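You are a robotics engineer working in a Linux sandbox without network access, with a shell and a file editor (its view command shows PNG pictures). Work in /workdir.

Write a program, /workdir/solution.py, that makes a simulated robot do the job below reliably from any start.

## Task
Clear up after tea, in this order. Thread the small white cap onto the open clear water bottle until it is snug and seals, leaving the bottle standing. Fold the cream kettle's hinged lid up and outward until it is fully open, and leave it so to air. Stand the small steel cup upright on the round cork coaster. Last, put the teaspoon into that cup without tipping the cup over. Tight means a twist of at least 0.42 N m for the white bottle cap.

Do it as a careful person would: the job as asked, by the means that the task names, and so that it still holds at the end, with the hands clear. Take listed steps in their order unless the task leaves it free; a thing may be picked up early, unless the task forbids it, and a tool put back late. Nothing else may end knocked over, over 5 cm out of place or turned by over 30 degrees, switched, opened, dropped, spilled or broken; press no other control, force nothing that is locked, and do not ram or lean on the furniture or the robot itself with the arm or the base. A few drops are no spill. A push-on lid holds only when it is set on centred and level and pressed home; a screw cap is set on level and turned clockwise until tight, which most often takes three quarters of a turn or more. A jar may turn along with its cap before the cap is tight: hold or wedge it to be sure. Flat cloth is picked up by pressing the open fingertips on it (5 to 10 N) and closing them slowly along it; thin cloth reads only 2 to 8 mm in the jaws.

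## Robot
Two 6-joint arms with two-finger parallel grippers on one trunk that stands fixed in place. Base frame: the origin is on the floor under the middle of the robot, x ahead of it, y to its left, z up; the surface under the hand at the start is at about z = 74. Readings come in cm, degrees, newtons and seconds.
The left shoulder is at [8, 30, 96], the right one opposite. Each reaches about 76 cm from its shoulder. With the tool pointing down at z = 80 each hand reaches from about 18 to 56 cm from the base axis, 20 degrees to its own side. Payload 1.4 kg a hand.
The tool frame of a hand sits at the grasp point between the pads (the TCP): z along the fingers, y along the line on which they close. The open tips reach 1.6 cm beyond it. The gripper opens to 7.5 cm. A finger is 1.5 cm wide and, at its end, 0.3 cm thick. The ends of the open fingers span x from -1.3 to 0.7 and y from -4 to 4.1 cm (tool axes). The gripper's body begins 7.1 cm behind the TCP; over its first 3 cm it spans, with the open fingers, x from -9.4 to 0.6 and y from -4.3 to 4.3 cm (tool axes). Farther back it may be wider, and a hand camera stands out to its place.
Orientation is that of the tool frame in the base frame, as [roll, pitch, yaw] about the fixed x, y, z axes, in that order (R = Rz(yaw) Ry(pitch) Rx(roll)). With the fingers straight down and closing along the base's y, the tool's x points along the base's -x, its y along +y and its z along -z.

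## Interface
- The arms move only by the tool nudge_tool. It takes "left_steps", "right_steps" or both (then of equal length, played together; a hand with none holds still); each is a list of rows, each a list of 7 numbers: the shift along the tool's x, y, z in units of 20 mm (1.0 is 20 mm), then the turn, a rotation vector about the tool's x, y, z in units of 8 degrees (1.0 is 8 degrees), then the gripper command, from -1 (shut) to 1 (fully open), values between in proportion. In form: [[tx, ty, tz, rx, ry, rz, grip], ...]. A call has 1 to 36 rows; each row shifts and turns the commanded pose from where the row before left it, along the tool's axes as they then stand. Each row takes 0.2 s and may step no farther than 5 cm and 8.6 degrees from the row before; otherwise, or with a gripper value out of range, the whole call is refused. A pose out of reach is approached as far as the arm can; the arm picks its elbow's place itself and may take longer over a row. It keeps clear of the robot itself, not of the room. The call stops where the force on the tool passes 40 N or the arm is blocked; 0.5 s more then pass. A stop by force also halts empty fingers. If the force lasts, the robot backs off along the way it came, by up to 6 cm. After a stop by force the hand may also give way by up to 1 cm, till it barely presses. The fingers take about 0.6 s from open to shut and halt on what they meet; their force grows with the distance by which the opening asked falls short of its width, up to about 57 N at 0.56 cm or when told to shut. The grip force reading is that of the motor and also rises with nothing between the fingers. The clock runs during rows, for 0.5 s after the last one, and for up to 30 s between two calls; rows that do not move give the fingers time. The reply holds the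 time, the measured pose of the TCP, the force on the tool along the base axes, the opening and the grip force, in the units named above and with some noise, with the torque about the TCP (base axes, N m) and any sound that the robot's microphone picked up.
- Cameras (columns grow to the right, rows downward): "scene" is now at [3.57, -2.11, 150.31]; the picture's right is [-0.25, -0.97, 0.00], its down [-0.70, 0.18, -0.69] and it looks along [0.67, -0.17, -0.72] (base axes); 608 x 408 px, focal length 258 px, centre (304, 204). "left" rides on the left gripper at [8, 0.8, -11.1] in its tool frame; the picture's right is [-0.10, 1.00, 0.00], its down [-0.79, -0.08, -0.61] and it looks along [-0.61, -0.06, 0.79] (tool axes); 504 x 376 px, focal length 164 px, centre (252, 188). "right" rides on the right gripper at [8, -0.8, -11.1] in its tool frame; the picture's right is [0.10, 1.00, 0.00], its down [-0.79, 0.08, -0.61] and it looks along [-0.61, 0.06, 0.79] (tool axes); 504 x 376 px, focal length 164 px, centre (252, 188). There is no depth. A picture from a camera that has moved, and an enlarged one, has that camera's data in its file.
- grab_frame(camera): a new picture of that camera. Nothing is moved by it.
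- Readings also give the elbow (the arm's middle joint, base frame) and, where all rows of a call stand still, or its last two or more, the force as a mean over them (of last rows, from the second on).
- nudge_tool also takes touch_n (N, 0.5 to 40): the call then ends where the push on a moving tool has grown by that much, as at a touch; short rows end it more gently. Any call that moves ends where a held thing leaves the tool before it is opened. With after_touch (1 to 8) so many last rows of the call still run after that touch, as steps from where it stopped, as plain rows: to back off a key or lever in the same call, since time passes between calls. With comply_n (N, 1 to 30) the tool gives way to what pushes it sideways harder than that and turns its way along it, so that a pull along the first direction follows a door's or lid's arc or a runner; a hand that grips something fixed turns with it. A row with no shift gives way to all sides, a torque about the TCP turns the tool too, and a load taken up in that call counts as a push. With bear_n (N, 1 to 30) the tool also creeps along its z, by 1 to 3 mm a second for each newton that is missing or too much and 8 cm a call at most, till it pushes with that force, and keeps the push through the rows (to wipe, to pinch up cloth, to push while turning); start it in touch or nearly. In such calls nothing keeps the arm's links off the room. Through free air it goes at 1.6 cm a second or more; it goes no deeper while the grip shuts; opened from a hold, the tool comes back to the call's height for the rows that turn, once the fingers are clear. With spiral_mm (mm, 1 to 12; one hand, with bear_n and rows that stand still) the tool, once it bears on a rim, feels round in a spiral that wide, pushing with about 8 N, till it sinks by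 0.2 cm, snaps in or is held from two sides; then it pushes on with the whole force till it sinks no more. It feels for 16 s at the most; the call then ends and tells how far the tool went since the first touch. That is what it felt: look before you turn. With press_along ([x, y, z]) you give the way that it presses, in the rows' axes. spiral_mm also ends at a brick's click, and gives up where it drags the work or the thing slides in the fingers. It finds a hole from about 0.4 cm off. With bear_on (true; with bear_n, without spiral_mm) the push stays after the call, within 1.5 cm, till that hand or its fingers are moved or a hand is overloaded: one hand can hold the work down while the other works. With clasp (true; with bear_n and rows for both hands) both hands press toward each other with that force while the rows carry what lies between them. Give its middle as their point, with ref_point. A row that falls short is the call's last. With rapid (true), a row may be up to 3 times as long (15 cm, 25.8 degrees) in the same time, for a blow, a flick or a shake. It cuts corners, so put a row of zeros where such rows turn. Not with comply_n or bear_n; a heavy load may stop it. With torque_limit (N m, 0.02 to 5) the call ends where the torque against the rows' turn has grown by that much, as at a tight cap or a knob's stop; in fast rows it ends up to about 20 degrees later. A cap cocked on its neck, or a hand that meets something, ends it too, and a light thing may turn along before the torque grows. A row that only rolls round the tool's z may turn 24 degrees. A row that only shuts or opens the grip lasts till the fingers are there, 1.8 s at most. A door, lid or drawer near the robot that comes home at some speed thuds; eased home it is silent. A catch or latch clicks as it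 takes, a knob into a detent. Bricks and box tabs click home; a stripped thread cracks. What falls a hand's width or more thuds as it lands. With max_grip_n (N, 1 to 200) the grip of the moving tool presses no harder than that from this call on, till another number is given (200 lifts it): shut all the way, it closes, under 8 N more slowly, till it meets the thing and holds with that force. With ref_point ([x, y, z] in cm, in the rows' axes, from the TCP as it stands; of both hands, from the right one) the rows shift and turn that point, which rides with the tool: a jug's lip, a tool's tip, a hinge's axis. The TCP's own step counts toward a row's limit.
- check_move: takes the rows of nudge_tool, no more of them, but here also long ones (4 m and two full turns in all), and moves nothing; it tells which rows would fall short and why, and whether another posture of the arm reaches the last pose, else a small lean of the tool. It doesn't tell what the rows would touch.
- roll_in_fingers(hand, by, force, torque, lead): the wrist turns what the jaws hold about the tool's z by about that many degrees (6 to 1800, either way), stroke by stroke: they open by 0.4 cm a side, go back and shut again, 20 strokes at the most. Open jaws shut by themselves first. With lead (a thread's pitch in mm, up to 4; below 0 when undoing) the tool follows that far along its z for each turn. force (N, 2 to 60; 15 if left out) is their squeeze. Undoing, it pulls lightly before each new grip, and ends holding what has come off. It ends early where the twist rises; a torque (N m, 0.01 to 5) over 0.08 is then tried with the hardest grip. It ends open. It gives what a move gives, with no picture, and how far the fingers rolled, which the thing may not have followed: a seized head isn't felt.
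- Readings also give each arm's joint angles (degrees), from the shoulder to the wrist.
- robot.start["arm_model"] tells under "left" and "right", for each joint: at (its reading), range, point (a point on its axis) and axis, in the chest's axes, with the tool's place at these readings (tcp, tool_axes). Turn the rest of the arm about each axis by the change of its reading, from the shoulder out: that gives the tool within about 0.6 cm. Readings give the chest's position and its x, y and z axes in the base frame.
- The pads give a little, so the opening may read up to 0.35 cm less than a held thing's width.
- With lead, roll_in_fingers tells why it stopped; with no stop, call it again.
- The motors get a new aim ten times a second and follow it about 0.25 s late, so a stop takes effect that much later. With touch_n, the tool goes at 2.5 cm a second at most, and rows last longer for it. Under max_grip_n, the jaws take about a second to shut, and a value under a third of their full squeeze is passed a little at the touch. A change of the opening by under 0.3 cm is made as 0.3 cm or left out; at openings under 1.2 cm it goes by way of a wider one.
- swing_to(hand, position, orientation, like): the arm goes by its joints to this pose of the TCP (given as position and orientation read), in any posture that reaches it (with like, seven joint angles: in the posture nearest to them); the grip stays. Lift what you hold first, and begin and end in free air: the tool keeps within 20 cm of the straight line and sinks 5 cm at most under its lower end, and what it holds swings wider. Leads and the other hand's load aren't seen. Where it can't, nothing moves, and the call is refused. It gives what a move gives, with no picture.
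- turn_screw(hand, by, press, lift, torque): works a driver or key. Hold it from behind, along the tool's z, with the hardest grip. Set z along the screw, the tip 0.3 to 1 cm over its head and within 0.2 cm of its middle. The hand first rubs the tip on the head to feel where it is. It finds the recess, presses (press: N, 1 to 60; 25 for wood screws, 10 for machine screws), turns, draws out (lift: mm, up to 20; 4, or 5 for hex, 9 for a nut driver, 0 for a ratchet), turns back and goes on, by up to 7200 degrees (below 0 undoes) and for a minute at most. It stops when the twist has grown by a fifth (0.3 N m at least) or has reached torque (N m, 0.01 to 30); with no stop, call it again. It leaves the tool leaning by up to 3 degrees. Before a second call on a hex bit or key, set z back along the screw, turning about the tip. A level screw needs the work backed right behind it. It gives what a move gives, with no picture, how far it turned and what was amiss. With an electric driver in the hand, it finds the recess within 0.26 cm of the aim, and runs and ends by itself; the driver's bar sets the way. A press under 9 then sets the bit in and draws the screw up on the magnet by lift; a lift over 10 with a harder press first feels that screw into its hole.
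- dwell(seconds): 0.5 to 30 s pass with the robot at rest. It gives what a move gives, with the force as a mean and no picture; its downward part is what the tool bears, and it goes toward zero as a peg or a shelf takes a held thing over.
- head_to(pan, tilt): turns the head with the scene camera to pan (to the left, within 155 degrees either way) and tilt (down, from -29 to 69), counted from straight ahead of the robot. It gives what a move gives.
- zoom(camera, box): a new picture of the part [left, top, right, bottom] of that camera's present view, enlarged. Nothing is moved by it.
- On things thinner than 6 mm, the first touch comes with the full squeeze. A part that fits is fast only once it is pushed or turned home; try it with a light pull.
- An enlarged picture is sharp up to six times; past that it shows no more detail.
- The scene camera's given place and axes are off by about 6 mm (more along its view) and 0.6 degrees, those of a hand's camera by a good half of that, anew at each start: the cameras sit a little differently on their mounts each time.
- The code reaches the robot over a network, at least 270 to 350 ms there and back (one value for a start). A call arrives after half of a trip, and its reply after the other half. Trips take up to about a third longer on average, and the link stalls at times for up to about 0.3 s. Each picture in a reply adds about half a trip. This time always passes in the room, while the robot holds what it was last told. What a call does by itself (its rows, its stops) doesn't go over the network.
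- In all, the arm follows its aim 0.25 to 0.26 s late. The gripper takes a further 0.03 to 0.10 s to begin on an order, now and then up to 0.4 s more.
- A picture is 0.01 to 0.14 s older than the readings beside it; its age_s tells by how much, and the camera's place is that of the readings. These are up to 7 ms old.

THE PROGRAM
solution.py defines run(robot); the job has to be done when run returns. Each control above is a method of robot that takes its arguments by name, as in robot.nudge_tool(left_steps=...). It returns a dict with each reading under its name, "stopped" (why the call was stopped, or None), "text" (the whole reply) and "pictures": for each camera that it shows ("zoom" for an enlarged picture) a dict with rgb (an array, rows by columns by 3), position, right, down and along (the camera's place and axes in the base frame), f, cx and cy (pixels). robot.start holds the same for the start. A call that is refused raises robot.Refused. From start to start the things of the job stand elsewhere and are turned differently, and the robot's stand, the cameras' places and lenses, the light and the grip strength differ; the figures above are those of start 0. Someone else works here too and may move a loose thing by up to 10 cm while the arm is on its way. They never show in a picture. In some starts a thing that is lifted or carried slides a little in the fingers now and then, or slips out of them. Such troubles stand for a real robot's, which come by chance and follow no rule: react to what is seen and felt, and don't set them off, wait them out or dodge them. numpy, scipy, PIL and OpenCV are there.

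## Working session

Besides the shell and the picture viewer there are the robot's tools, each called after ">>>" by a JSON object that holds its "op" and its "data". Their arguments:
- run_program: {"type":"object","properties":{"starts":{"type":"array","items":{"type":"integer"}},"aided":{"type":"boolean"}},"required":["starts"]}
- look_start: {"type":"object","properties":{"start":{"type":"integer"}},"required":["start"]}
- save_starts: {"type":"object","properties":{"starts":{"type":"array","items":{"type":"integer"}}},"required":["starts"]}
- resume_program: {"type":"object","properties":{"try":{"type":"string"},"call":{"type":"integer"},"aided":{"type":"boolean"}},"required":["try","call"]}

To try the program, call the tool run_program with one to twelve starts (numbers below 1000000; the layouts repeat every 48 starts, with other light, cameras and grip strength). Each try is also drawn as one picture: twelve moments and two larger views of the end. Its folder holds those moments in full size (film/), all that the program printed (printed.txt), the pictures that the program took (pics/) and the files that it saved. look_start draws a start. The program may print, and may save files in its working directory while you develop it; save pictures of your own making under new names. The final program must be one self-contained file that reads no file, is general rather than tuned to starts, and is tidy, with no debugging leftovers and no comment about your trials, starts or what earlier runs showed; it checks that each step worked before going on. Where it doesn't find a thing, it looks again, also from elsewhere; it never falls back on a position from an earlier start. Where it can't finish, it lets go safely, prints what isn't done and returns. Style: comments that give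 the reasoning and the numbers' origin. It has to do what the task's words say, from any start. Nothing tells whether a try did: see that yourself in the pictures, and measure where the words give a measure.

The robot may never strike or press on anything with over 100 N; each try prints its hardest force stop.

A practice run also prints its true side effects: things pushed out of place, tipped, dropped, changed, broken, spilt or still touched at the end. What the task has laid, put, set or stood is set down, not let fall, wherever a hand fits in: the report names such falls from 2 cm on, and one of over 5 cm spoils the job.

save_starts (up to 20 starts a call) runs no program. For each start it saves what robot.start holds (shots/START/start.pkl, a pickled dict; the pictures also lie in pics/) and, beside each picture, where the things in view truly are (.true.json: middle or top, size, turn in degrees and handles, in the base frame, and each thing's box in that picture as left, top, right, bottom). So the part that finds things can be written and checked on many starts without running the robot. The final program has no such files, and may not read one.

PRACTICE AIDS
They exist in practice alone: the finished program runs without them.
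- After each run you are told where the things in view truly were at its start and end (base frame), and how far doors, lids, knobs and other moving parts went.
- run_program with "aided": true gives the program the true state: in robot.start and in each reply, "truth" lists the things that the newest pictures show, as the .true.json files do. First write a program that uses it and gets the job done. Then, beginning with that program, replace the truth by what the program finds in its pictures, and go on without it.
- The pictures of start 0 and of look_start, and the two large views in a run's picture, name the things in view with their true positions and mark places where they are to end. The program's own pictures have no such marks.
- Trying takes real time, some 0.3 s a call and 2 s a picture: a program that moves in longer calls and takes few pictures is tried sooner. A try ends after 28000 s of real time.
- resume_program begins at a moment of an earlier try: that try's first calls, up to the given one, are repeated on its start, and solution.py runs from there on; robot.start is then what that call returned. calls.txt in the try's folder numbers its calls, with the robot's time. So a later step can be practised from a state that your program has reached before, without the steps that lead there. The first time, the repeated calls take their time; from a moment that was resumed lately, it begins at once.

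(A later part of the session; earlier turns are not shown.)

```bash
cd /workdir && cat dev/src/30_view.py dev/src/40_things.py dev/src/65_find.py
```

```text
# ---------------------------------------------------------------------------- pictures

# What a hand covers in a picture (tool axes; a finger's y counts outward from its pad).
FINGER_OUTLINE = np.array([[0.5, -0.15, 1.9], [0.5, 0.55, 1.9], [-1.2, -0.15, 1.6], [-5.5, -0.15, -5.0],
                           [0.7, -0.15, -7.0], [0.7, 3.4, -6.5], [0.7, 3.4, -8.5]])
PALM_OUTLINE = np.array([[x, y, z] for x in (0.7, -9.6) for y in (-6.0, 6.0) for z in (-6.9, -14.0)])


class View:
    """A picture with its camera pose (axes: right, down, along)."""

    def __init__(self, picture):
        self.rgb = np.asarray(picture["rgb"])
        self.f = picture["f"]
        self.centre = np.array([picture["cx"], picture["cy"]])
        axes = np.column_stack([picture["right"], picture["down"], picture["along"]])
        self.given = self.pose = Pose(picture["position"], Rotation.from_matrix(axes).as_matrix())
        self.size = np.array(self.rgb.shape[1::-1])
        self.seen = np.ones(self.rgb.shape[:2], np.float32)  # 0 where the robot is in the way
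        # Ratios of the colours don't change in shadow; the 6 tames the grain in dark places.
        log = np.log(cv2.GaussianBlur(self.rgb.astype(np.float32), (0, 0), 0.7) + 6)
        self.tint = np.dstack([log[..., 0] - log[..., 1], log[..., 1] - log[..., 2], log[..., 1]])
        self.pale = log[..., 2] - log[..., 0]  # every thing of the job is less red than the wood
        reddish = self.tint[(self.tint[..., 0] > 0.6) & (self.tint[..., 2] > 2.8)]
        self.wood_seen = len(reddish) > 5000
        self.wood_tint = np.median(reddish, 0) if self.wood_seen else np.array([0.85, 0.6, 3.7], np.float32)

    def project(self, points, pose=None):
        pose = pose or self.pose
        local = (np.asarray(points) - pose.p) @ pose.R
        pixels = self.centre + self.f * local[..., :2] / np.maximum(local[..., 2:], 0.5)
        return np.where(local[..., 2:] > 0.5, pixels, -1e4)

    def hide_balls(self, middles, radii):
        depth = (middles - self.pose.p) @ self.pose.R[:, 2]
        for pixel, radius, away in zip(self.project(middles), radii, depth):
            if away > 2 * radius and np.abs(pixel).max() < 5000:
                cv2.circle(self.seen, tuple(int(v) for v in pixel), int(1.15 * self.f * radius / away), 0, -1)

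    def hide_hull(self, points):
        pixels = self.project(points)
        pixels = pixels[np.abs(pixels).max(1) < 9000]
        if len(pixels) > 2:
            cv2.fillConvexPoly(self.seen, cv2.convexHull(pixels.astype(np.int32)), 0)

    def hide_hand(self, tool, gap):
        finger = FINGER_OUTLINE + [0, gap / 2, 0]
        for corners in (finger, finger * [1, -1, 1], PALM_OUTLINE):
            self.hide_hull(tool.at(corners))

    def edge_strength(self, pixels, any_edge):
        """How much the picture changes along rows of pixels that lead out of a thing.

        Before the table, only a change toward red counts, which leaves out shadows and glints. With
        `any_edge`, for other backgrounds, each change does, and a strong one little more than a weak one.
        """
        window = np.r_[np.ones(3), 0, -np.ones(3)][None] / 3
        paler, lighter = (cv2.filter2D(sample(image, pixels), -1, window, borderType=cv2.BORDER_REPLICATE)
                          for image in (self.pale, self.tint[..., 2]))
        return 0.4 * np.sqrt(np.hypot(paler, 0.6 * lighter)) if any_edge else paler

    @cached_property
    def colours(self):
        """How well each pixel fits each material, 0 to 1.

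        Red, yellow and light are counted from the table's own colour, which takes out the camera's
        cast. Typical values: cork -0.5, -0.1, 0.8; cream -0.6, -0.3, 0.9; steel -0.7, -0.45, 0.1;
        lid -0.8, -0.5, 0.4; bottle -0.8, -0.55, 1.1; cap -0.8, -0.55, 1.7.
        """
        red, yellow, light = np.moveaxis(self.tint - self.wood_tint, -1, 0)
        wood = ramp(red, -0.45, -0.22)
        grey = ramp(red, -0.4, -0.6) * ramp(yellow, -0.22, -0.38)
        cream = ramp(red, -0.35, -0.5) * ramp(yellow, -0.52, -0.43) * ramp(light, 0.0, 0.4)
        return {"wood": wood, "other": 1 - wood, "grey": grey, "cream": cream, "lid": (1 - wood) * (1 - cream),
                "cork": ramp(red, -0.22, -0.36) * ramp(red, -0.75, -0.62) * ramp(yellow, -0.38, -0.24),
                "dark": grey * ramp(light, 1.3, 0.8),
                "clear": grey * ramp(yellow, -0.35, -0.47) * ramp(light, 0.2, 0.6),
                "white": grey * ramp(light, 0.9, 1.4)}


def sample(image, pixels):
    """The image's values at the pixels (any shape of array), 0 outside it."""
    flat = np.asarray(pixels, np.float32).reshape(-1, 2) - 0.5
    rows = np.pad(flat, ((0, -len(flat) % 512), (0, 0))).reshape(-1, 512, 2)
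    values = cv2.remap(np.asarray(image, np.float32), rows, None, cv2.INTER_LINEAR)
    return values.ravel()[:len(flat)].reshape(np.shape(pixels)[:-1])


def blur(image, sigma):
    return cv2.GaussianBlur(image, (0, 0), sigma)


# The table top as a chart of 2.5 mm cells.
CELL = 0.25
CHART = np.stack(np.meshgrid(np.arange(12, 92, CELL), np.arange(-60, 60, CELL), [TABLE], indexing="ij"), -1)[:, :, 0]


def grain(view, pose=None):
    """The wood grain that a view shows, laid on the chart, and the cells where it shows it."""
    pixels = view.project(CHART, pose)
    bare = cv2.erode((view.colours["wood"] * view.seen > 0.5).astype(np.uint8), np.ones((3, 3), np.uint8))
    shown = (sample(bare, pixels) > 0.99).astype(np.float32)
    light = sample(np.log(view.rgb[..., :2].sum(-1, dtype=np.float32) + 10), pixels)

    def mean(values, sigma):
        return blur(values * shown, sigma) / (blur(shown, sigma) + 1e-4)

    streaks = (mean(light, 0.8) - mean(light, 3.5)) * shown
    return np.clip(streaks / (np.sqrt(mean(streaks ** 2, 6)) + 2e-3), -2.5, 2.5), shown


def match_grain(chart, view, pose, half, reach):
    """Rays of a view's camera and the table points that they show, found by correlating patches of grain."""
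    known, known_shown = chart
    streaks, shown = grain(view, pose)
    box = (2 * half + 1,) * 2
    usable = (cv2.blur(shown, box) > 0.8) & (cv2.blur(known_shown, box) > 0.6)
    edge = half + reach
    rays, points = [], []
    for i, j in np.argwhere(usable[edge:-edge:10, edge:-edge:10]) * 10 + edge:
        fit = cv2.matchTemplate(known[i - edge:i + edge + 1, j - edge:j + edge + 1],
                                streaks[i - half:i + half + 1, j - half:j + half + 1], cv2.TM_CCORR_NORMED)
        a, b = np.unravel_index(fit.argmax(), fit.shape)
        if min(a, b) > 0 and max(a, b) < 2 * reach and fit[a, b] > 0.4:
            tops = [0.5 * (v[0] - v[2]) / min(v[0] - 2 * v[1] + v[2], -1e-6)
                    for v in (fit[a - 1:a + 2, b], fit[a, b - 1:b + 2])]
            rays.append((CHART[i, j] - pose.p) @ pose.R)
            points.append(CHART[i, j] + CELL * np.array([a - reach + tops[0], b - reach + tops[1], 0]))
    return np.reshape(rays, (-1, 3)), np.reshape(points, (-1, 3))


def register(chart, view, rough):
    """A camera's true pose from the grain, with the matches that agree; None if too few do.

    `rough` is for a pose that may be off by several degrees, which is up to 6 cm on the table.
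    """
    rounds = [(14, 26, (2.0, 1.0, 0.5))] * rough + [(14, 8, (0.5, 0.2)), (12, 3, (0.1,))]
    spread = np.array([2, 2, 2, 6, 6, 6]) * (1.0 if rough else 0.25)
    error = np.zeros(6)
    for half, reach, scales in rounds:
        rays, points = match_grain(chart, view, view.pose.corrected(error), half, reach)
        if len(rays) < 25:
            return None

        def misses(e):
            return (on_table(view.pose.corrected(e), rays) - points)[:, :2]

        for scale in scales:
            error = least_squares(lambda e: np.r_[misses(e).ravel(), scale * e / spread], error,
                                  loss="cauchy", f_scale=scale).x
    good = np.linalg.norm(misses(error), axis=1) < 0.15
    if good.sum() < 25 or good.mean() < 0.5:
        return None
    return view.pose.corrected(error), rays[good], points[good]


# ---------------------------------------------------------------------------- things

def ring(radius, z, x=0.0, length=None):
    """Points round a level circle, or round an ellipse with the half `length` along x."""
    return level(np.arange(0, 360, 7.5)) * [length or radius, radius, 0] + [x, 0, z]


def lathe(*profile):
    return np.vstack([ring(radius, z) for radius, z in profile])


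def mirrored(*points):
    return np.vstack([points, np.array(points) * [1, -1, 1]])


class Shape:
    """A thing's look in its own frame (origin under its middle, x along its heading).

    Its outline is that of convex `pieces`; `posts` (x, radius, height) cover it as an obstacle.
    It is searched for by the `colour` that lies `inset` inside the outline of its `mark`.
    """

    def __init__(self, colour, pieces, posts, mark=None, inset=0.5, is_round=True, any_edge=False):
        self.colour, self.pieces, self.posts = colour, pieces, posts
        self.mark, self.inset, self.is_round, self.any_edge = mark or pieces, inset, is_round, any_edge


# All sizes were measured in calibrated close-ups.
BOTTLE_HEIGHT, CAP_HEIGHT, CUP_HEIGHT, COASTER_HEIGHT = 17.9, 1.7, 5.2, 0.6
CUP_RADIUS, COASTER_RADIUS = 3.9, 5.0
NECK = lathe((2.0, 15.2), (1.95, BOTTLE_HEIGHT))
BOTTLE = Shape("clear", [lathe((3.15, 0), (3.47, 0.8), (3.52, 12.8), (3.24, 14.0), (2.64, 15.2)), NECK],
               [(0, 3.45, 14.5), (0, 2.2, BOTTLE_HEIGHT + 0.4)])
CAP_SEAT = 16.95  # the height of the cap's lower edge on the start of the thread; tight, it is 0.5 lower
CAPPED_BOTTLE = Shape("clear", BOTTLE.pieces + [lathe((2.18, CAP_SEAT - 0.5), (2.18, CAP_SEAT + 1.2))], BOTTLE.posts)
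CAP = Shape("white", [lathe((2.18, 0), (2.18, CAP_HEIGHT))], [(0, 2.2, CAP_HEIGHT)])
COASTER = Shape("cork", [lathe((COASTER_RADIUS, 0), (COASTER_RADIUS, COASTER_HEIGHT))],
                [(0, COASTER_RADIUS, COASTER_HEIGHT)])
# The cup's outer wall mirrors what it stands on, so only its rim and inside show.
CUP = Shape("grey", [ring(CUP_RADIUS, CUP_HEIGHT)], [(0, CUP_RADIUS, CUP_HEIGHT)])
SPOON = Shape("other", [mirrored([-7, 0.3, 0.3], [-6.6, 0.47, 0.3], [-4, 0.42, 0.6]),
                        mirrored([-4, 0.42, 0.6], [2.4, 0.22, 1.2]), ring(1.45, 1.2, 4.65, 2.35)],
              [(-5.5, 1.5, 0.8), (-2.5, 1.5, 1.2), (0.5, 1.5, 1.4), (4.6, 2.4, 1.4)], inset=0.25, is_round=False)
# The kettle heads from its spout to its handle, which is a tube round the given (x, z). Its outline
# runs along its black foot, not the table. Once open, the lid stands before the handle.
KNOB, HINGE = np.array([-1.25, 0, 22.3]), np.array([6.25, 0, 19.9])
HANDLE = np.vstack([lathe((0.4, -1.1), (0.9, -0.7), (1.18, 0), (0.9, 0.7), (0.4, 1.1)) + [x, 0, z]
                    for x, z in ((6.5, 18.5), (9.9, 18.5), (11.7, 17.4), (12.4, 15), (12.6, 7), (11.5, 5.3), (8, 4.4))])
KETTLE = Shape("lid", [lathe((8.0, 1.65), (7.95, 3.0), (6.0, 20.2)), HANDLE],
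               [(0, 8.0, 6), (0, 7.5, 13), (0, 6.7, 21), (-6.3, 2.4, 20), (KNOB[0], 1.4, 23.1), (10, 4.0, 20)],
               mark=[ring(6.0, 20.0), mirrored([-8.2, 0.5, 19.6], [-4.5, 3.9, 19.6]), HANDLE[HANDLE[:, 2] > 16]],
               is_round=False, any_edge=True)
OPEN_KETTLE = Shape("lid", [lathe((8.0, 1.65), (7.95, 3.0), (6.0, 19.4))], KETTLE.posts + [(6.0, 6.0, 31.5)],
                    any_edge=True)
KETTLE_BODY = Shape("other", KETTLE.pieces[:1], KETTLE.posts[:3], inset=1.0, any_edge=True)

# What is searched for. The kettle's dark top shows its turn, but is too like other things to show its place.
SHAPES = {"kettle": KETTLE_BODY, "bottle": BOTTLE, "coaster": COASTER, "cup": CUP, "spoon": SPOON, "cap": CAP}

# The ways in which a thing on the table can be off, each scaled by how far it may be.
SHIFTED_AND_TURNED = np.diag([3.0, 3.0, 0, 0, 0, 20.0])
SHIFTED, TURNED = SHIFTED_AND_TURNED[:2], SHIFTED_AND_TURNED[5:]


def hulls(view, pieces):
    return [piece[cv2.convexHull(view.project(piece).astype(np.float32), returnPoints=False).ravel()]
            for piece in pieces]


def outline(view, pieces, spacing):
    """Points along the outline that the view has of convex pieces, and the outward normals there."""
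    rims = hulls(view, pieces)
    points, normals = [], []
    for rim in rims:
        edges = np.roll(rim, -1, 0) - rim
        across = np.cross(edges, rim - view.pose.p)
        run = np.r_[0, np.cumsum(np.linalg.norm(across, axis=1) / np.linalg.norm(rim - view.pose.p, axis=1))]
        at = np.arange(spacing / 2, run[-1], spacing)
        k = np.searchsorted(run, at) - 1
        along = rim[k] + edges[k] * ((at - run[k]) / np.diff(run)[k])[:, None]
        outward = across[k] / np.linalg.norm(across[k], axis=1, keepdims=True)
        free = np.ones(len(at), bool)
        for other in rims:
            if other is not rim:
                walls = np.cross(np.roll(other, -1, 0) - other, other - view.pose.p)
                free &= ((along + 0.1 * outward - view.pose.p) @ walls.T > 0).any(1)
        points.append(along[free])
        normals.append(outward[free])
    return np.vstack(points), np.vstack(normals)


class Thing:
    """A shape at a pose. A picture has `shown` a share of its outline, and confirmed the share `fit` of that."""

    def __init__(self, shape, pose, fit=0.0, shown=0.0):
        self.shape, self.pose, self.fit, self.shown = shape, pose, fit, shown

    @property
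    def p(self):
        return self.pose.p

    @property
    def is_there(self):
        return self.fit > 0.6 and self.shown > 0.25

    @property
    def is_gone(self):
        """Its place is in plain view, and it isn't there."""
        return self.shown > 0.4 and not self.is_there

    def pieces(self):
        return [self.pose.at(piece) for piece in self.shape.pieces]

    def points(self):
        return np.vstack(self.pieces())

    def posts(self):
        tops = [(self.pose.at([x, 0, height]), radius) for x, radius, height in self.shape.posts]
        return [(x, y, radius, top) for (x, y, top), radius in tops]

    def hide(self, view):
        """Masks it in a view, so that it isn't taken for the edge of something else."""
        for x, y, radius, top in self.posts():
            view.hide_hull(lathe((radius, self.p[2]), (radius, top)) + [x, y, 0])

    def edges(self, view, reach, any_edge):
        """The outline's visible points and normals, and how far outward the picture has its edge there."""
        points, normals = outline(view, self.pieces(), 0.25)
        if not len(points):  # it lies behind the camera
            return points, normals, np.zeros(0), 0.0
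        steps = np.linspace(-1.5, 1.5, 37) * reach
        pixels = view.project(points[:, None] + steps[:, None] * normals[:, None])
        seen = sample(view.seen, pixels) > 0.99
        drop = view.edge_strength(pixels, any_edge) * cv2.erode(seen.astype(np.uint8), np.ones((1, 7), np.uint8))
        best = (drop * np.exp(-0.25 * (steps / reach) ** 2)).argmax(1)
        near = np.maximum(drop, 0) ** 2 * (np.abs(np.arange(37) - best[:, None]) <= 3)
        offset = near @ steps / (near.sum(1) + 1e-9)
        shown = seen[:, 14:23].all(1)
        return points[shown], normals[shown], np.where(drop.max(1) > 0.12, offset, 9.0)[shown], shown.mean()

    def fitted(self, view, ways=None, reach=1.0, any_edge=False):
        """The thing moved along `ways` till its outline lies on edges of the view, sought within about `reach`."""
        if ways is None:
            ways = SHIFTED if self.shape.is_round else SHIFTED_AND_TURNED
        thing, amounts = self, np.zeros(len(ways))
        for reach in np.maximum(reach * np.array([1, 1, 0.6, 0.4, 0.25, 0.25]), 0.25):
            points, normals, offsets, shown = thing.edges(view, reach, any_edge or self.shape.any_edge)
            slopes = np.hstack([normals, np.radians(np.cross(points - thing.p, normals))]) @ ways.T
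            change = np.zeros(len(ways))
            for scale in reach * np.array([1.5, 0.8, 0.4, 0.25, 0.25]):
                weights = (offsets < 9) / (1 + ((offsets - slopes @ change) / scale) ** 2) ** 2 / 0.15 ** 2
                change = np.linalg.solve(slopes.T * weights @ slopes + np.eye(len(ways)),
                                         slopes.T * weights @ offsets - amounts)
            amounts += change
            agree = np.abs(offsets - slopes @ change) < 0.15
            thing = Thing(self.shape, self.pose.corrected(amounts @ ways), agree.sum() / max(len(agree), 20), shown)
        return thing


def scan(view, shape, spots, count=3):
    """The likeliest few places for a shape among the spots: its colour inside its outline, none outside."""
    colour = view.colours[shape.colour]
    spots = spots[(np.abs(view.project(spots) / view.size - 0.5) < 0.6).all(1)]
    spots = spots[(spots + shape.mark[0][:, 2].max() * UP - view.pose.p) @ view.pose.R[:, 2] > 8]
    if not len(spots):
        return []
    middle = spots.mean(0)
    facing = bearing(middle - view.pose.p)
    points, normals = outline(view, [Pose(middle, about(2, facing)).at(piece) for piece in shape.mark], 0.8)
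    inner, outer = ((points + way * normals - middle) @ about(2, facing) for way in (-shape.inset, 0.6))
    core = view.project(spots + inner[:, 2].mean() * UP)
    spots = spots[sample(colour, core) + 1 - sample(view.seen, core) > 0.3]
    turns = [0] if shape.is_round else np.arange(0, 360, 6.0)
    scores = np.zeros((len(turns), len(spots)))
    for k, turn in enumerate(turns if len(spots) else []):
        poses = Pose(spots[:, None], about(2, bearing(spots - view.pose.p) + turn)[:, None])
        inside, outside = view.project(poses.at(inner)), view.project(poses.at(outer))
        seen = sample(view.seen, inside) * sample(view.seen, outside)
        contrast = sample(colour, inside) - sample(colour, outside)
        scores[k] = (contrast * seen).sum(1) / np.maximum(seen.sum(1), 0.7 * len(inner))
    best = []
    while len(best) < count and scores.size and scores.max() > 0.15:
        k, n = np.unravel_index(scores.argmax(), scores.shape)
        heading = bearing(spots[n] - view.pose.p) + turns[k]
        best.append(Thing(shape, Pose(spots[n], about(2, heading)), scores[k, n]))
        scores[:, np.linalg.norm(spots - spots[n], axis=1) < 3] = 0
    return best

    def mask_things(self, view, name, place=None):
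        """Masks the loads and the other things; with a `place`, only things that may stand before it."""
        for other_name, other in self.things.items():
            away = np.linalg.norm((other.p - view.pose.p)[:2])
            before = place is None or (other_name != "coaster" and away < np.linalg.norm((place - view.pose.p)[:2]) + 3)
            if other_name != name and before:
                other.hide(view)
        for arm in self.arms.values():
            if arm.load:
                balls = arm.load.balls()
                view.hide_balls(arm.pose.at(balls[:, :3]), balls[:, 3])

    def look(self, name, camera="scene", guess=None, **how):
        """Fits a thing anew in a close-up of the place where it was, or where it is guessed to be."""
        thing = guess or self.things[name]
        view = self.close_up(camera, thing.points(), 2.0)
        self.mask_things(view, name, thing.p)
        return thing.fitted(view, **how)

    def search(self, name, camera="scene"):
        """Searches all of the table that a camera shows. True if the thing is found; it is then noted."""
        if camera == "scene":
            view = self.close_up(camera, [[18, -40, TABLE], [18, 40, TABLE], [80, 0, TABLE + 23]])
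        else:
            view = self.picture(camera)
        self.mask_things(view, name)
        spots = CHART[::2, ::2].reshape(-1, 3)
        spots = spots[(np.hypot(spots[:, 0], spots[:, 1]) < 86) & (np.abs(spots[:, 1]) < 52)]
        coaster = name != "coaster" and self.things.get("coaster")
        for guess in scan(view, SHAPES[name], spots):
            if coaster and np.linalg.norm(guess.p - coaster.p) < COASTER_RADIUS:
                guess.pose = guess.pose.shifted(COASTER_HEIGHT * UP)
            thing = self.look(name, camera, guess) if guess.fit > 0.3 else guess
            # A find takes more proof than a thing in its old place; the spoon's handle alone looks like any strip.
            if thing.fit > 0.7 and thing.shown > (0.8 if name == "spoon" else 0.25):
                log("found", name, camera, thing.p, thing.fit, thing.shown, tr(NAMES[name]))
                thing = self.whole_kettle(thing) if name == "kettle" else thing
                if thing:
                    self.things[name] = thing
                    return True
        return False

    def whole_kettle(self, body):
        """The kettle with its turn, or None. The head sees that roughly by the dark top, and finely by the handle."""
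        before = self.things.get("kettle")
        if before and before.shape is OPEN_KETTLE:  # the raised lid hides the handle
            return Thing(OPEN_KETTLE, Pose(body.p, before.pose.R), body.fit, body.shown)
        view = self.close_up("scene", body.pose.at(lathe((10, 0), (14, 21))))
        self.mask_things(view, "kettle", body.p)
        rough = scan(view, KETTLE, body.p[None])
        if not rough:
            return None
        view.hide_hull(body.points())
        turns = np.arange(-30, 31, 6)  # a glint on the lid may mislead the rough turn by 25 degrees
        fits = [Thing(KETTLE, rough[0].pose.swung(body.p, about(2, turn))).fitted(view, TURNED) for turn in turns]
        best = fits[np.argmax([handle.fit for handle in fits] - 0.005 * np.abs(turns))]
        log("kettle turn", bearing(rough[0].pose.R[:, 0]), bearing(best.pose.R[:, 0]), best.fit)
        return Thing(KETTLE, best.pose, body.fit, body.shown)

    def spot(self, name, camera="scene"):
        """Looks for a thing where it was and, if it is gone, all over the table. True if its place is known.

        A thing that is merely hidden counts as still there. One that is gone stays noted as an
        obstacle, but unconfirmed.
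        """
        if camera != "scene":
            self.sight(self.arms[camera])
        if name in self.things:
            before, now = self.things[name], self.look(name, camera)
            log("spot", name, camera, now.p, now.fit, now.shown, tr(NAMES[name]))
            if now.is_there:
                self.things[name] = now
            elif now.is_gone:
                self.things[name] = Thing(before.shape, before.pose)
        return self.is_known(name) or self.search(name, camera)

    def is_known(self, name):
        return name in self.things and self.things[name].is_there

    def locate(self, name):
        """Where a thing is. If the head doesn't find it, the arms make way, and then look themselves."""
        free = [arm for arm in self.arms.values() if not arm.engaged]
        seen = self.is_known(name)
        if not seen:
            for arm in free:
                arm.park()
            seen = self.spot(name)
        for x, y, z, heading, lean in ((45, 32, 101, -10, 42), (48, 8, 103, -25, 42), (32, 15, 100, -40, 15)):
            for arm in free:
                lookout = Pose([x, y * SIDE[arm.hand], z], aim(heading * SIDE[arm.hand], lean))
                if not seen and arm.margin(lookout) > 1:
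                    arm.travel(lookout)
                    seen = self.spot(name, arm.hand)
                    arm.park()
        if not seen:
            self.things.pop(name, None)
            raise Setback(f"the {name} isn't to be seen")
        return self.things[name]

    def survey(self):
        """Brings the places of all known things up to date, as far as the head sees them."""
        for name in list(self.things):
            self.spot(name)
```

```bash
cd /workdir && cat dev/src/68_carry.py dev/src/70_bottle.py dev/src/80_cup.py
```

```text
# ---------------------------------------------------------------------------- taking and carrying

TIP = np.array([-0.3, 0.0, 1.1])  # the middle of the pads' last centimetre, in tool axes


def best_of(margin, cost, what, least=0.3):
    """The candidate with the best trade of margin (up to 2 cm) against cost."""
    score = np.where(margin > least, np.minimum(margin, 2.0) - cost, -np.inf)
    if not np.isfinite(score.max()):
        raise Setback(f"there is no safe way to {what}")
    return score.argmax()


def pinch(point, heading, lean, bank=0.0):
    """The pose whose fingers straddle `point` and reach down to its height, no lower."""
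    angle = np.radians(lean)
    above = 0.5 * np.cos(angle) + 1.0 * np.abs(np.sin(angle))  # from TIP to the ends' lowest corner
    return placing(TIP, point + np.asarray(above)[..., None] * UP, aim(heading, lean, bank))


def look_again(rig, name, cameras, **how):
    """The move, as a pose, that a thing has made since it was last seen, by the first camera that shows it.

    If it is missed, or has moved by more than a nudge, that calls for a new plan.
    """
    before, has_left = rig.things[name], False
    for camera in cameras:
        if camera != "scene":
            rig.sight(rig.arms[camera])
        now = rig.look(name, camera, **how)
        log("again", name, camera, before.p, now.p, now.fit, now.shown, tr(NAMES[name]))
        has_left = has_left or now.is_gone
        if now.is_there:
            rig.things[name], has_left = now, before.pose.distance(now.pose, per_degree=0.15) > 1.5
            break
    if has_left:
        rig.spot(name, cameras[0])
        raise Setback(f"the {name} isn't where it was")
    return rig.things[name].pose @ before.pose.inverse()


def take(rig, arm, name, grip, gap, widths, squeeze, is_flat=False):
    """Picks a thing up from above, watching it on the way down. Held, it keeps the jaws between `widths`."""
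    arm.jaws(gap)
    arm.travel(grip.shifted(6 * UP))
    grip = look_again(rig, name, [arm.hand, "scene"]) @ grip
    arm.reach(grip.shifted(2.6 * UP), within=0.2)  # the fingertips are just above even the cup's rim
    grip = look_again(rig, name, [arm.hand, "scene"]) @ grip
    arm.engaged = True
    arm.reach(grip, step=0.6)
    if is_flat:  # from 3 mm up, the jaws would ride over it; so their ends rest on the table, with some 3 N
        arm.slide(grip.shifted(-0.4 * UP), step=0.3)
    arm.jaws(0, squeeze)
    if not widths[0] < arm.gap < widths[1]:
        raise Setback(f"the {name} isn't between the fingers")
    home = rig.things.pop(name).pose
    arm.load = Load(name, arm.pose.inverse() @ home, home, arm.gap)
    arm.load.held.p[1] = (grip.inverse() @ home).p[1]  # wherever the hand has got to, the jaws centre what they shut on
    arm.slide(arm.pose.shifted(3 * UP), step=0.8)
    see_load(rig, arm)


def see_load(rig, arm):
    """Sees how the load has slid or swung between the pads, and notes that."""
    load, tool = arm.load, arm.pose
    pose = tool @ load.held
    x, y, z = tool.R.T
    swing = np.r_[np.radians(np.cross(y, pose.p - tool.at(TIP))), y]
    swing *= load.shape is not CAP  # its outline hardly shows a swing, and the neck will level it
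    ways = np.array([0.5 * np.r_[x, 0, 0, 0], 0.15 * np.r_[y, 0, 0, 0], 0.5 * np.r_[z, 0, 0, 0], 5 * swing])
    view = rig.close_up(arm.hand, Thing(load.shape, pose).points(), 2.0)
    fits = [Thing(load.shape, pose.shifted(-drop * UP)).fitted(view, ways, 0.6, any_edge=True) for drop in (0, 0.8)]
    now = fits[1] if fits[1].fit > fits[0].fit + 0.1 else fits[0]
    log("in hand", load.name, arm.gap, [round(f.fit, 2) for f in fits], now.shown, load.held.error_to(tool.inverse() @ now.pose), now.p, tr(NAMES[load.name]))
    if now.fit > 0.75:
        load.held = tool.inverse() @ now.pose


def set_down(rig, arm, place):
    """Lowers the load from just above a place till it stands there, and lets go."""
    load = arm.load
    end = place @ load.held.inverse()
    arm.reach(end.shifted(1.0 * UP))
    arm.slide(end.shifted(-0.4 * UP), step=0.3)  # the soft joints make some 4 N of the 4 mm
    arm.withdraw(min(arm.gap + 2.4, OPEN))
    rig.things[load.name] = Thing(load.shape, place)


def put_back(rig, arm):
    """Sets the load down where it was taken or, if something has come to stand there, near by."""
    load = arm.load
    dx, dy = grid(range(-12, 13, 2), range(-12, 13, 2))
    places = Pose(load.home.p * [1, 1, 0] + np.column_stack([dx, dy, 0 * dx + TABLE]), about(2, 0 * dx) @ load.home.R)
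    posts = [post for thing in rig.things.values() for post in thing.posts()]
    free = np.min([gap_to_posts(places.at([x, 0, 0]), posts) - radius for x, radius, _ in load.shape.posts], 0)
    above = (places @ load.held.inverse()).shifted(3 * UP)
    k = best_of(np.minimum(free, arm.margin(above)), 0.3 * np.hypot(dx, dy), f"put the {load.name} back")
    arm.travel(above[k])
    see_load(rig, arm)
    set_down(rig, arm, places[k])


def clear_hands(rig):
    """Puts back what a hand carries, lets go of what it holds, and parks both arms."""
    for arm in rig.arms.values():
        if arm.load:
            put_back(rig, arm)
        if arm.engaged:
            arm.withdraw(min(arm.gap + 2.4, OPEN))
    for arm in rig.arms.values():
        arm.park()


# ---------------------------------------------------------------------------- step 1: the cap

CAP_LEANS = np.arange(0, 56, 5.0)
CAP_WIDTHS = (4.0, 4.5)  # the opening reads 4.2 on the cap, and less on the bare neck
CAP_GAP = 5.6  # the jaws' opening when they pass round the cap
NECK_SEARCH = [np.zeros(3), *0.45 * level([180, 0, 60, 240, 120, 300]), *0.8 * level([150, 330, 210, 30, 90, 270])]
CAP_TWIST = 0.72  # N m: the 0.42 that are asked, up to 0.15 of joint friction in the reading, and as much to spare


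def on_cap(rig, heading, lean):
    """The left hand's grip on the cap while that is on the neck."""
    return pinch(rig.things["bottle"].p + CAP_SEAT * UP, heading, lean)


def plan_sweeps(rig, holder):
    """For each of CAP_LEANS, the first and last heading of the left hand's widest sweep round the neck."""
    headings = np.arange(120, -150, -5.0)
    lean, heading = grid(CAP_LEANS, headings)
    poses = on_cap(rig, heading, lean)
    margins = [rig.arms["left"].margin(poses.shifted(up * UP), gap=CAP_GAP, but=["bottle", "cap"], other_arm=holder)
               for up in (-0.3, 3.2)]
    sweeps = np.zeros((len(CAP_LEANS), 2))
    for k, free in enumerate((np.minimum(*margins) > 0.5).reshape(len(CAP_LEANS), -1)):
        runs = np.flatnonzero(np.diff(np.r_[0, free, 0])).reshape(-1, 2)
        if len(runs):
            first, end = runs[np.diff(runs).argmax()]
            spare = max(0, end - first - 25) // 2  # 120 degrees are enough
            sweeps[k] = headings[first + spare], headings[end - 1 - spare]
    return sweeps


def plan_cap(rig, holder):
    """The cost of the best way to take the cap and turn it, and that way: heading, lean, first and last heading.

    The hand keeps its lean from the table to the neck, which keeps the cap level. A sweep has to
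    exceed the 20 degrees or so by which the arm winds up against a tight cap.
    """
    heading, lean = grid(range(-120, 121, 10), CAP_LEANS)
    first, last = np.resize(plan_sweeps(rig, holder), (len(lean), 2)).T
    margin = 2.0 * (first - last >= 35)
    cost = 0.015 * lean + 100 / np.maximum(first - last, 1) + 0.002 * np.abs(heading)
    if rig.cap == "off":
        arm, grips = rig.arms["left"], pinch(rig.things["cap"].p + 0.2 * UP, heading, lean)
        cost += 0.4 * arm.stretch(grips)
        for above in (grips, grips.shifted(6 * UP)):
            margin = np.minimum(margin, arm.margin(above, gap=6.5, but=["cap"], touch=["table"], other_arm=holder))
    cost = np.where(margin > 0.3, cost - margin, np.inf)
    return cost.min(), np.column_stack([heading, lean, first, last])[cost.argmin()]


def plan_hold(rig):
    """The right hand's grip on the bottle that leaves the left one the most room, and the left one's way.

    The hand lies nearly level: steeper, its body would meet the bottle. Its camera then hangs
    below it, which keeps the grip high, just under the bottle's shoulder.
    """
    arm = rig.arms["right"]
    heading, lean, spare = grid(range(-10, 130, 8), (79, 85, 91), (1.0, 1.8))
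    height = 10.7 * np.sin(np.radians(lean)) - 11.9 * np.cos(np.radians(lean)) + spare
    grips = placing([-0.3, 0, 0.7], rig.things["bottle"].p + height[:, None] * UP, aim(heading, lean))
    margin = np.minimum.reduce([arm.margin(grips.shifted(-back * level(heading)), gap=OPEN, but=but)
                                for back, but in ((0, ["bottle"]), (3.5, ["bottle"]), (7, []))])
    cost, cap_ways = np.full(len(margin), np.inf), {}
    for k in np.flatnonzero(margin > 0.3):
        cost[k], cap_ways[k] = plan_cap(rig, arm.balls(arm.joints(grips[k]), gap=6.7))
    k = best_of(np.minimum(margin, 1.2), cost, "hold the bottle and cap it")
    log("hold", heading[k], lean[k], height[k].round(1), margin[k].round(2), cost[k].round(2), "cap", cap_ways[k])
    return grips[k], cap_ways[k]


def hold_bottle(rig, grip):
    """Takes the bottle by its body where it stands, so that it can't turn with the cap.

    The open jaws pass it with 3 mm a side. The calibration is less sure than that for a level hand,
    so the last word on the grip is with the hand's own camera.
    """
    arm, ahead = rig.arms["right"], level(heading_of(grip.R))
    arm.jaws(OPEN)
    arm.travel(grip.shifted(-7 * ahead))
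    grip = grip.shifted(look_again(rig, "bottle", ["scene"]).p)
    arm.reach(grip.shifted(-4 * ahead))
    rig.picture("right")
    axes = np.array([ahead, np.cross(UP, ahead), UP])
    ways = np.block([[axes * [[1], [1], [0.7]], 0 * axes], [0 * axes[:2], 1.5 * axes[:2]]])
    seen = max((rig.look("bottle", "right", ways=ways, reach=reach, any_edge=True) for reach in (0.4, 0.8)),
               key=lambda thing: thing.fit)
    log("hand sees bottle", axes @ (seen.pose.at(11 * UP) - rig.things["bottle"].pose.at(11 * UP)), turn_of(seen.pose.R @ rig.things["bottle"].pose.R.T), seen.fit, seen.shown, tr("water bottle"))
    if not seen.is_there and np.linalg.norm(look_again(rig, "bottle", ["scene"]).p) > 0.3:
        raise Setback("the bottle isn't before the fingers")
    if seen.fit > 0.35:  # before a bright wall, one side of the clear bottle may not show
        grip = seen.pose @ rig.things["bottle"].pose.inverse() @ grip
        arm.reach(grip.shifted(-4 * ahead))
    arm.engaged = True
    arm.reach(grip, step=0.6, within=0.35)  # finer corrections would only roll the bottle along a finger
    arm.jaws(0, squeeze=HARDEST)  # the bottle is stiff, and under 35 N it would roll out at the cap's twist
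    if arm.gap < 6.2:
        raise Setback("the bottle isn't between the fingers")
    # The grip shifts and tilts the bottle a little; it is the neck's place that counts from here on.
    now = rig.look("bottle", ways=np.diag([0.5, 0.5, 0, 1.0, 1.0, 0]))
    log("held bottle", rig.things["bottle"].p, now.pose.at([0, 0, BOTTLE_HEIGHT]), now.fit, now.shown, tr("water bottle"))
    if now.is_there and now.fit > 0.8:
        rig.things["bottle"].pose = Pose([*now.pose.at([0, 0, BOTTLE_HEIGHT])[:2], TABLE], np.eye(3))


def feel_onto_neck(arm, mouth, heading):
    """Sets the cap on the neck's mouth and circles it there under 3 N. True if it drops over the neck.

    Twisting it to and fro keeps it from sticking. That has to end soon after the drop, as a twist
    back past the thread's start takes the bottle along.
    """
    def over(height, angle=0.0):
        aside = 0.3 * ramp(angle, 0, 90) * level(angle)
        return arm.load.upright(mouth + aside + height * UP, heading + 12 * (level(1.5 * angle)[0] - 1))

    def has_dropped():
        return arm.pose.at(arm.load.held.p)[2] < mouth[2] - 0.5

    arm.reach(over(0.5), within=0.15)
    arm.slide(over(-0.2), step=0.3)
    for end in range(60, 481, 60):
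        arm.follow([arm.joints(over(-0.2, angle)) for angle in range(end - 45, end + 1, 15)], push=[0, 0, -3, 0, 0, 0])
        log("  ring", end, arm.pose.at(arm.load.held.p) - mouth)
        if has_dropped():
            break
    arm.slide(arm.load.upright(mouth - 1.3 * UP, heading_of(arm.pose.R)), step=0.3)
    log("seat", end, arm.pose.at(arm.load.held.p) - mouth)
    if has_dropped():
        return True
    arm.slide(over(1.3), step=0.6)
    return False


def set_cap_on(rig, heading, lean, first):
    """Brings the cap onto the neck. It has about 1 mm of play, less than the sight's error, so it has to be felt on.

    In circles wider than a few millimetres it only sticks to the rim; so it is lifted and tried a little aside.
    """
    arm, mouth = rig.arms["left"], rig.things["bottle"].p + BOTTLE_HEIGHT * UP
    take(rig, arm, "cap", pinch(rig.things["cap"].p + 0.2 * UP, heading, lean), 6.5, CAP_WIDTHS, squeeze=45)
    arm.travel(arm.load.upright(mouth + 2 * UP, first))
    see_load(rig, arm)
    if not any(feel_onto_neck(arm, mouth + offset, first) for offset in NECK_SEARCH):
        raise Setback("the cap doesn't go over the neck")
    arm.load, rig.cap, rig.cap_turn = None, "on", 0.0
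    rig.things["bottle"].shape = CAPPED_BOTTLE
    arm.let_go(CAP_GAP)


def stroke(rig, lean, start, end):
    """Takes the cap at the heading `start` and turns it toward `end`. Returns the turn, and whether it got tight.

    The twist rises by up to 0.1 N m a degree once the cap is home, and from about 1.1 N m the cap would roll
    out of the fingers. So it is read after each piece of the stroke, and the pieces shrink as it nears its mark.
    """
    arm = rig.arms["left"]

    def sweep(start, end, step, up=0.0):
        headings = np.linspace(start, end, int(abs(end - start) / step) + 2)
        return arm.joints(on_cap(rig, headings, lean).shifted(up * UP))

    # The open hand goes back a little higher: a moving arm may sag by 1 cm, onto the bottle's shoulder.
    arm.glide(sweep(heading_of(arm.pose.R), start, 6, up=1.2))
    arm.reach(on_cap(rig, start, lean).shifted(0.15 * UP))  # coming down, the joints run that much over
    arm.jaws(0, squeeze=45)
    if arm.gap < CAP_WIDTHS[0]:
        rig.cap = "off"
        raise Setback("the cap isn't on the neck")
    way, heading, twist = np.sign(end - start), start, 0.0
    push = [0, 0, -3, 0, 0, 0] if way < 0 else None  # 3 N help the thread to take
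    while (end - heading) * way > 1 and twist < CAP_TWIST + 0.15 * (way > 0):
        piece = way * min(max((CAP_TWIST + 0.2 - twist) / 0.1, 2), abs(end - heading))
        if arm.follow(sweep(heading, heading + piece, 3)[1:], push=push):
            raise Setback("the left hand lost its hold on the cap")
        heading, twist = heading + piece, -way * arm.torque[2]
    turn = abs(wrap(heading_of(arm.pose.R) - start))
    log("stroke", way, turn, twist, arm.pose.p - on_cap(rig, heading_of(arm.pose.R), lean).p, arm.gap, tr("water bottle", "white bottle cap"))
    arm.let_go(CAP_GAP)
    return turn, twist >= CAP_TWIST


def tighten(rig, lean, first, last):
    """Turns the cap clockwise till it is tight. One high twist may be a snag, so the next grip has to meet it, too."""
    was_tight = False
    while rig.cap_turn < 900:
        # A high twist pulls the right hand round toward the sweep's start, so the next grip keeps away from there.
        turn, is_tight = stroke(rig, lean, min(first, last + 60) if was_tight else first, last)
        if is_tight and was_tight and turn < 35:
            return
        rig.cap_turn, was_tight = rig.cap_turn + turn, is_tight
    rig.cap_turn = 0.0
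    raise Setback("the cap turns without getting tight")


def cap_bottle(rig):
    """The right hand holds the bottle; the left one sets the cap on and screws it tight."""
    arm = rig.arms["left"]
    rig.locate("bottle")
    if rig.cap == "off":
        try:
            rig.locate("cap")
        except Setback:
            rig.cap = "on"  # having slipped, it may lie on the neck; the fingers will tell
            raise
    grip, (heading, lean, first, last) = plan_hold(rig)
    hold_bottle(rig, grip)
    if rig.cap == "off":
        set_cap_on(rig, heading, lean, first)
    else:
        arm.jaws(CAP_GAP)
        arm.travel(on_cap(rig, first, lean).shifted(3.2 * UP))
        arm.engaged = True
    # The thread is some 450 degrees long. A cap that jams much sooner may sit cocked, and is started anew.
    tighten(rig, lean, first, last)
    if rig.cap_turn < 400:
        for _ in range(int(rig.cap_turn / (first - last)) + 2):
            stroke(rig, lean, last, first)
        rig.cap_turn = 0.0
        tighten(rig, lean, first, last)
    rig.cap = "tight"
    arm.withdraw()


def is_capped(rig):
    """The cap was felt to be tight, and the bottle is seen standing."""
    return rig.cap == "tight" and rig.locate("bottle").is_there


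# ---------------------------------------------------------------------------- step 3: the cup

WALL_RADIUS, WALL_FLARE = 3.55, 5.0  # of the cup's wall, 2 cm under its rim
THIN = (0.25, 1.3)  # the opening reads 0.5 to 0.75 on the cup's wall and on the spoon's handle


def on_wall(place, heading, lean, side):
    """The grip on the left or right wall of a cup that stands at `place`; the jaws don't span the whole cup.

    They reach 2.2 cm down the wall. So that the cup doesn't swing round, the middle of all that touches it
    has to lie at its side: that is 0.6 cm before the ends of upright pads, and 0.4 cm behind those of leaning ones.
    """
    aside = WALL_RADIUS * side[:, None] * level(heading + 90)
    ahead = (ramp(lean, 0, 30) - 0.6)[:, None] * level(heading)
    return pinch(place + aside + ahead + (CUP_HEIGHT - 2.2) * UP, heading, lean, -side * WALL_FLARE)


def plan_cup(rig):
    """The arm and its grip on the cup, and the turn to give the cup on its way to the coaster."""
    cup, goal = rig.things["cup"].p, rig.things["coaster"].p + COASTER_HEIGHT * UP
    heading, lean, side, turn = grid(range(-120, 121, 15), range(0, 46, 5), (-1, 1), range(-90, 91, 15))
    grips, ends = on_wall(cup, heading, lean, side), on_wall(goal, heading + turn, lean, side)
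    arms = list(rig.arms.values())
    margin = np.array([np.min([arm.margin(poses.shifted(up * UP), gap=3.0, but=["cup"])
                               for poses in (grips, ends) for up in (0, 6)], 0) for arm in arms])
    cost = np.array([arm.stretch(grips, ends) for arm in arms]) + 0.03 * lean + 0.003 * (np.abs(turn) + np.abs(heading))
    which, k = np.unravel_index(best_of(margin, cost, "take the cup to the coaster"), margin.shape)
    log("cup plan", arms[which].hand, heading[k], lean[k], side[k], turn[k], margin[which, k])
    return arms[which], grips[k], turn[k]


def stand_cup(rig):
    """Carries the cup by its wall, a few centimetres over the table, and sets it on the coaster's middle."""
    has_spoon = is_in_cup(rig)  # if the cup is pushed off later on, the handle is in the way and rides along
    arm, grip, turn = plan_cup(rig)
    take(rig, arm, "cup", grip, 3.0, THIN, squeeze=25)
    if has_spoon:
        del rig.things["spoon"]
    goal = Pose(rig.things["coaster"].p + COASTER_HEIGHT * UP, about(2, turn) @ arm.load.home.R)
    arm.travel((goal @ arm.load.held.inverse()).shifted(3 * UP))
    goal = goal.shifted(look_again(rig, "coaster", [arm.hand, "scene"]).p)
    see_load(rig, arm)
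    set_down(rig, arm, goal)
    rig.spot("cup", arm.hand)


def is_on_coaster(rig):
    """The cup's rim is seen level, and its foot (3.1 in radius) lies well within the coaster (5.0)."""
    return np.linalg.norm((rig.locate("cup").p - rig.locate("coaster").p)[:2]) < 1.5


# ---------------------------------------------------------------------------- step 4: the spoon

SPOON_GRIP, SPOON_TIP = np.array([-3.2, 0, 0.1]), np.array([7.0, 0, 1.2])
SPOON_SLOPE = 44.0  # a little steeper than it comes to rest, from the bottom's corner over the rim
# At rest it slopes by 40 degrees, and only its handle shows. The origin is under the middle of the cup.
SPOON_AT_REST = placing([0, 0, 0.7], [-2.95, 0, 4.85], about(1, 40))
SPOON_HANDLE = [SPOON.pieces[0], mirrored([-4, 0.42, 0.6], [-0.8, 0.32, 0.9])]
LEANING_SPOON = Shape("other", [SPOON_AT_REST.at(piece) for piece in SPOON_HANDLE],
                      [(-5.0, 1.5, 7.5), (-7.5, 1.5, 9.6)], is_round=False, any_edge=True)


def in_cup(cup, heading):
    """The spoon in the cup, bowl first, 1 cm short of resting there.

    It must not touch while it is held: by its edges, it would snap round in the pads and kick the cup.
    """
    return placing(SPOON_TIP, cup.p + 2.0 * level(heading) + 1.4 * UP, about(2, heading) @ about(1, SPOON_SLOPE))


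def handle_room(rig, heading):
    """The room for the handle's end, which comes down 9.5 cm from the cup's middle, and for the head's sight of it."""
    end = rig.things["cup"].p + 9.5 * (UP - level(heading))
    to_head = rig.whole["scene"].pose.p - end
    posts = [post for thing in rig.things.values() for post in thing.posts()]
    return np.min([gap_to_posts(end + share * to_head, posts) for share in np.linspace(0, 0.25, 6)], 0) - 1.0


def plan_spoon(rig):
    """The arm and its grip across the spoon's handle, and the heading that the spoon gets in the cup."""
    spoon, cup = rig.locate("spoon"), rig.things["cup"]
    about_face, lean, heading = grid((0, 180), range(-40, 46, 5), range(-180, 180, 15))
    on_handle = pinch(SPOON_GRIP, about_face, lean)
    grips, ends = spoon.pose @ on_handle, in_cup(cup, heading) @ on_handle
    arms = list(rig.arms.values())
    margin = np.array([np.min([arm.margin(poses.shifted(up * UP), gap=3.0, but=["spoon"], touch=["table", touched])
                               for poses, touched in ((grips, "coaster"), (ends, "cup")) for up in (0, 6)], 0)
                       for arm in arms])
    margin = np.minimum(margin, handle_room(rig, heading))
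    cost = np.array([arm.stretch(grips, ends) + 0.003 * np.abs(arm.joints(grips) - arm.joints(ends)).max(-1)
                     for arm in arms]) + 0.03 * np.abs(lean)
    which, k = np.unravel_index(best_of(margin, cost, "take the spoon to the cup"), margin.shape)
    log("spoon plan", arms[which].hand, about_face[k], lean[k], heading[k], margin[which, k])
    return arms[which], grips[k], heading[k]


def put_spoon(rig):
    """Lowers the spoon over the middle of the cup and lays it against the rim, so that it has no way to fall."""
    arm, grip, heading = plan_spoon(rig)
    take(rig, arm, "spoon", grip, 3.0, THIN, squeeze=25, is_flat=True)
    back = 2 * UP - 1.5 * level(heading)
    arm.travel((in_cup(rig.things["cup"], heading) @ arm.load.held.inverse()).shifted(back + 4 * UP))
    look_again(rig, "cup", [arm.hand, "scene"])
    see_load(rig, arm)
    end = in_cup(rig.things["cup"], heading) @ arm.load.held.inverse()
    arm.reach(end.shifted(back), step=0.8, within=0.2)
    arm.slide(end, step=0.3)
    arm.withdraw(2.5)
    rig.things["spoon"] = Thing(LEANING_SPOON, Pose(rig.things["cup"].p, about(2, heading)))


def is_in_cup(rig):
    """The spoon's handle is seen leaning out over the cup's rim, on whichever side."""
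    cup, spoon = rig.locate("cup"), rig.things.get("spoon")
    if rig.is_known("spoon") and spoon.shape is SPOON and spoon.shown > 0.8:
        return False
    view = rig.close_up("scene", cup.pose.at(lathe((9, 4), (9, 11))))

    def score(handle):
        points, normals = outline(view, handle.pieces(), 0.25)
        return handle.fit * sample(view.colours["other"], view.project(points - 0.25 * normals)).mean()

    guesses = [Thing(LEANING_SPOON, Pose(cup.p, about(2, heading))) for heading in range(0, 360, 5)]
    handle = max((guess.fitted(view, np.diag([0.8, 0.8, 0.3, 3, 3, 10]), 0.6) for guess in guesses), key=score)
    log("handle", bearing(handle.pose.R[:, 0]), score(handle), handle.shown, tr("teaspoon"))
    is_seen = score(handle) > 0.83  # a handle scores about 0.95, other edges up to 0.75
    if is_seen:
        rig.things["spoon"] = handle
    elif spoon and spoon.shape is LEANING_SPOON:
        del rig.things["spoon"]
    return is_seen
```

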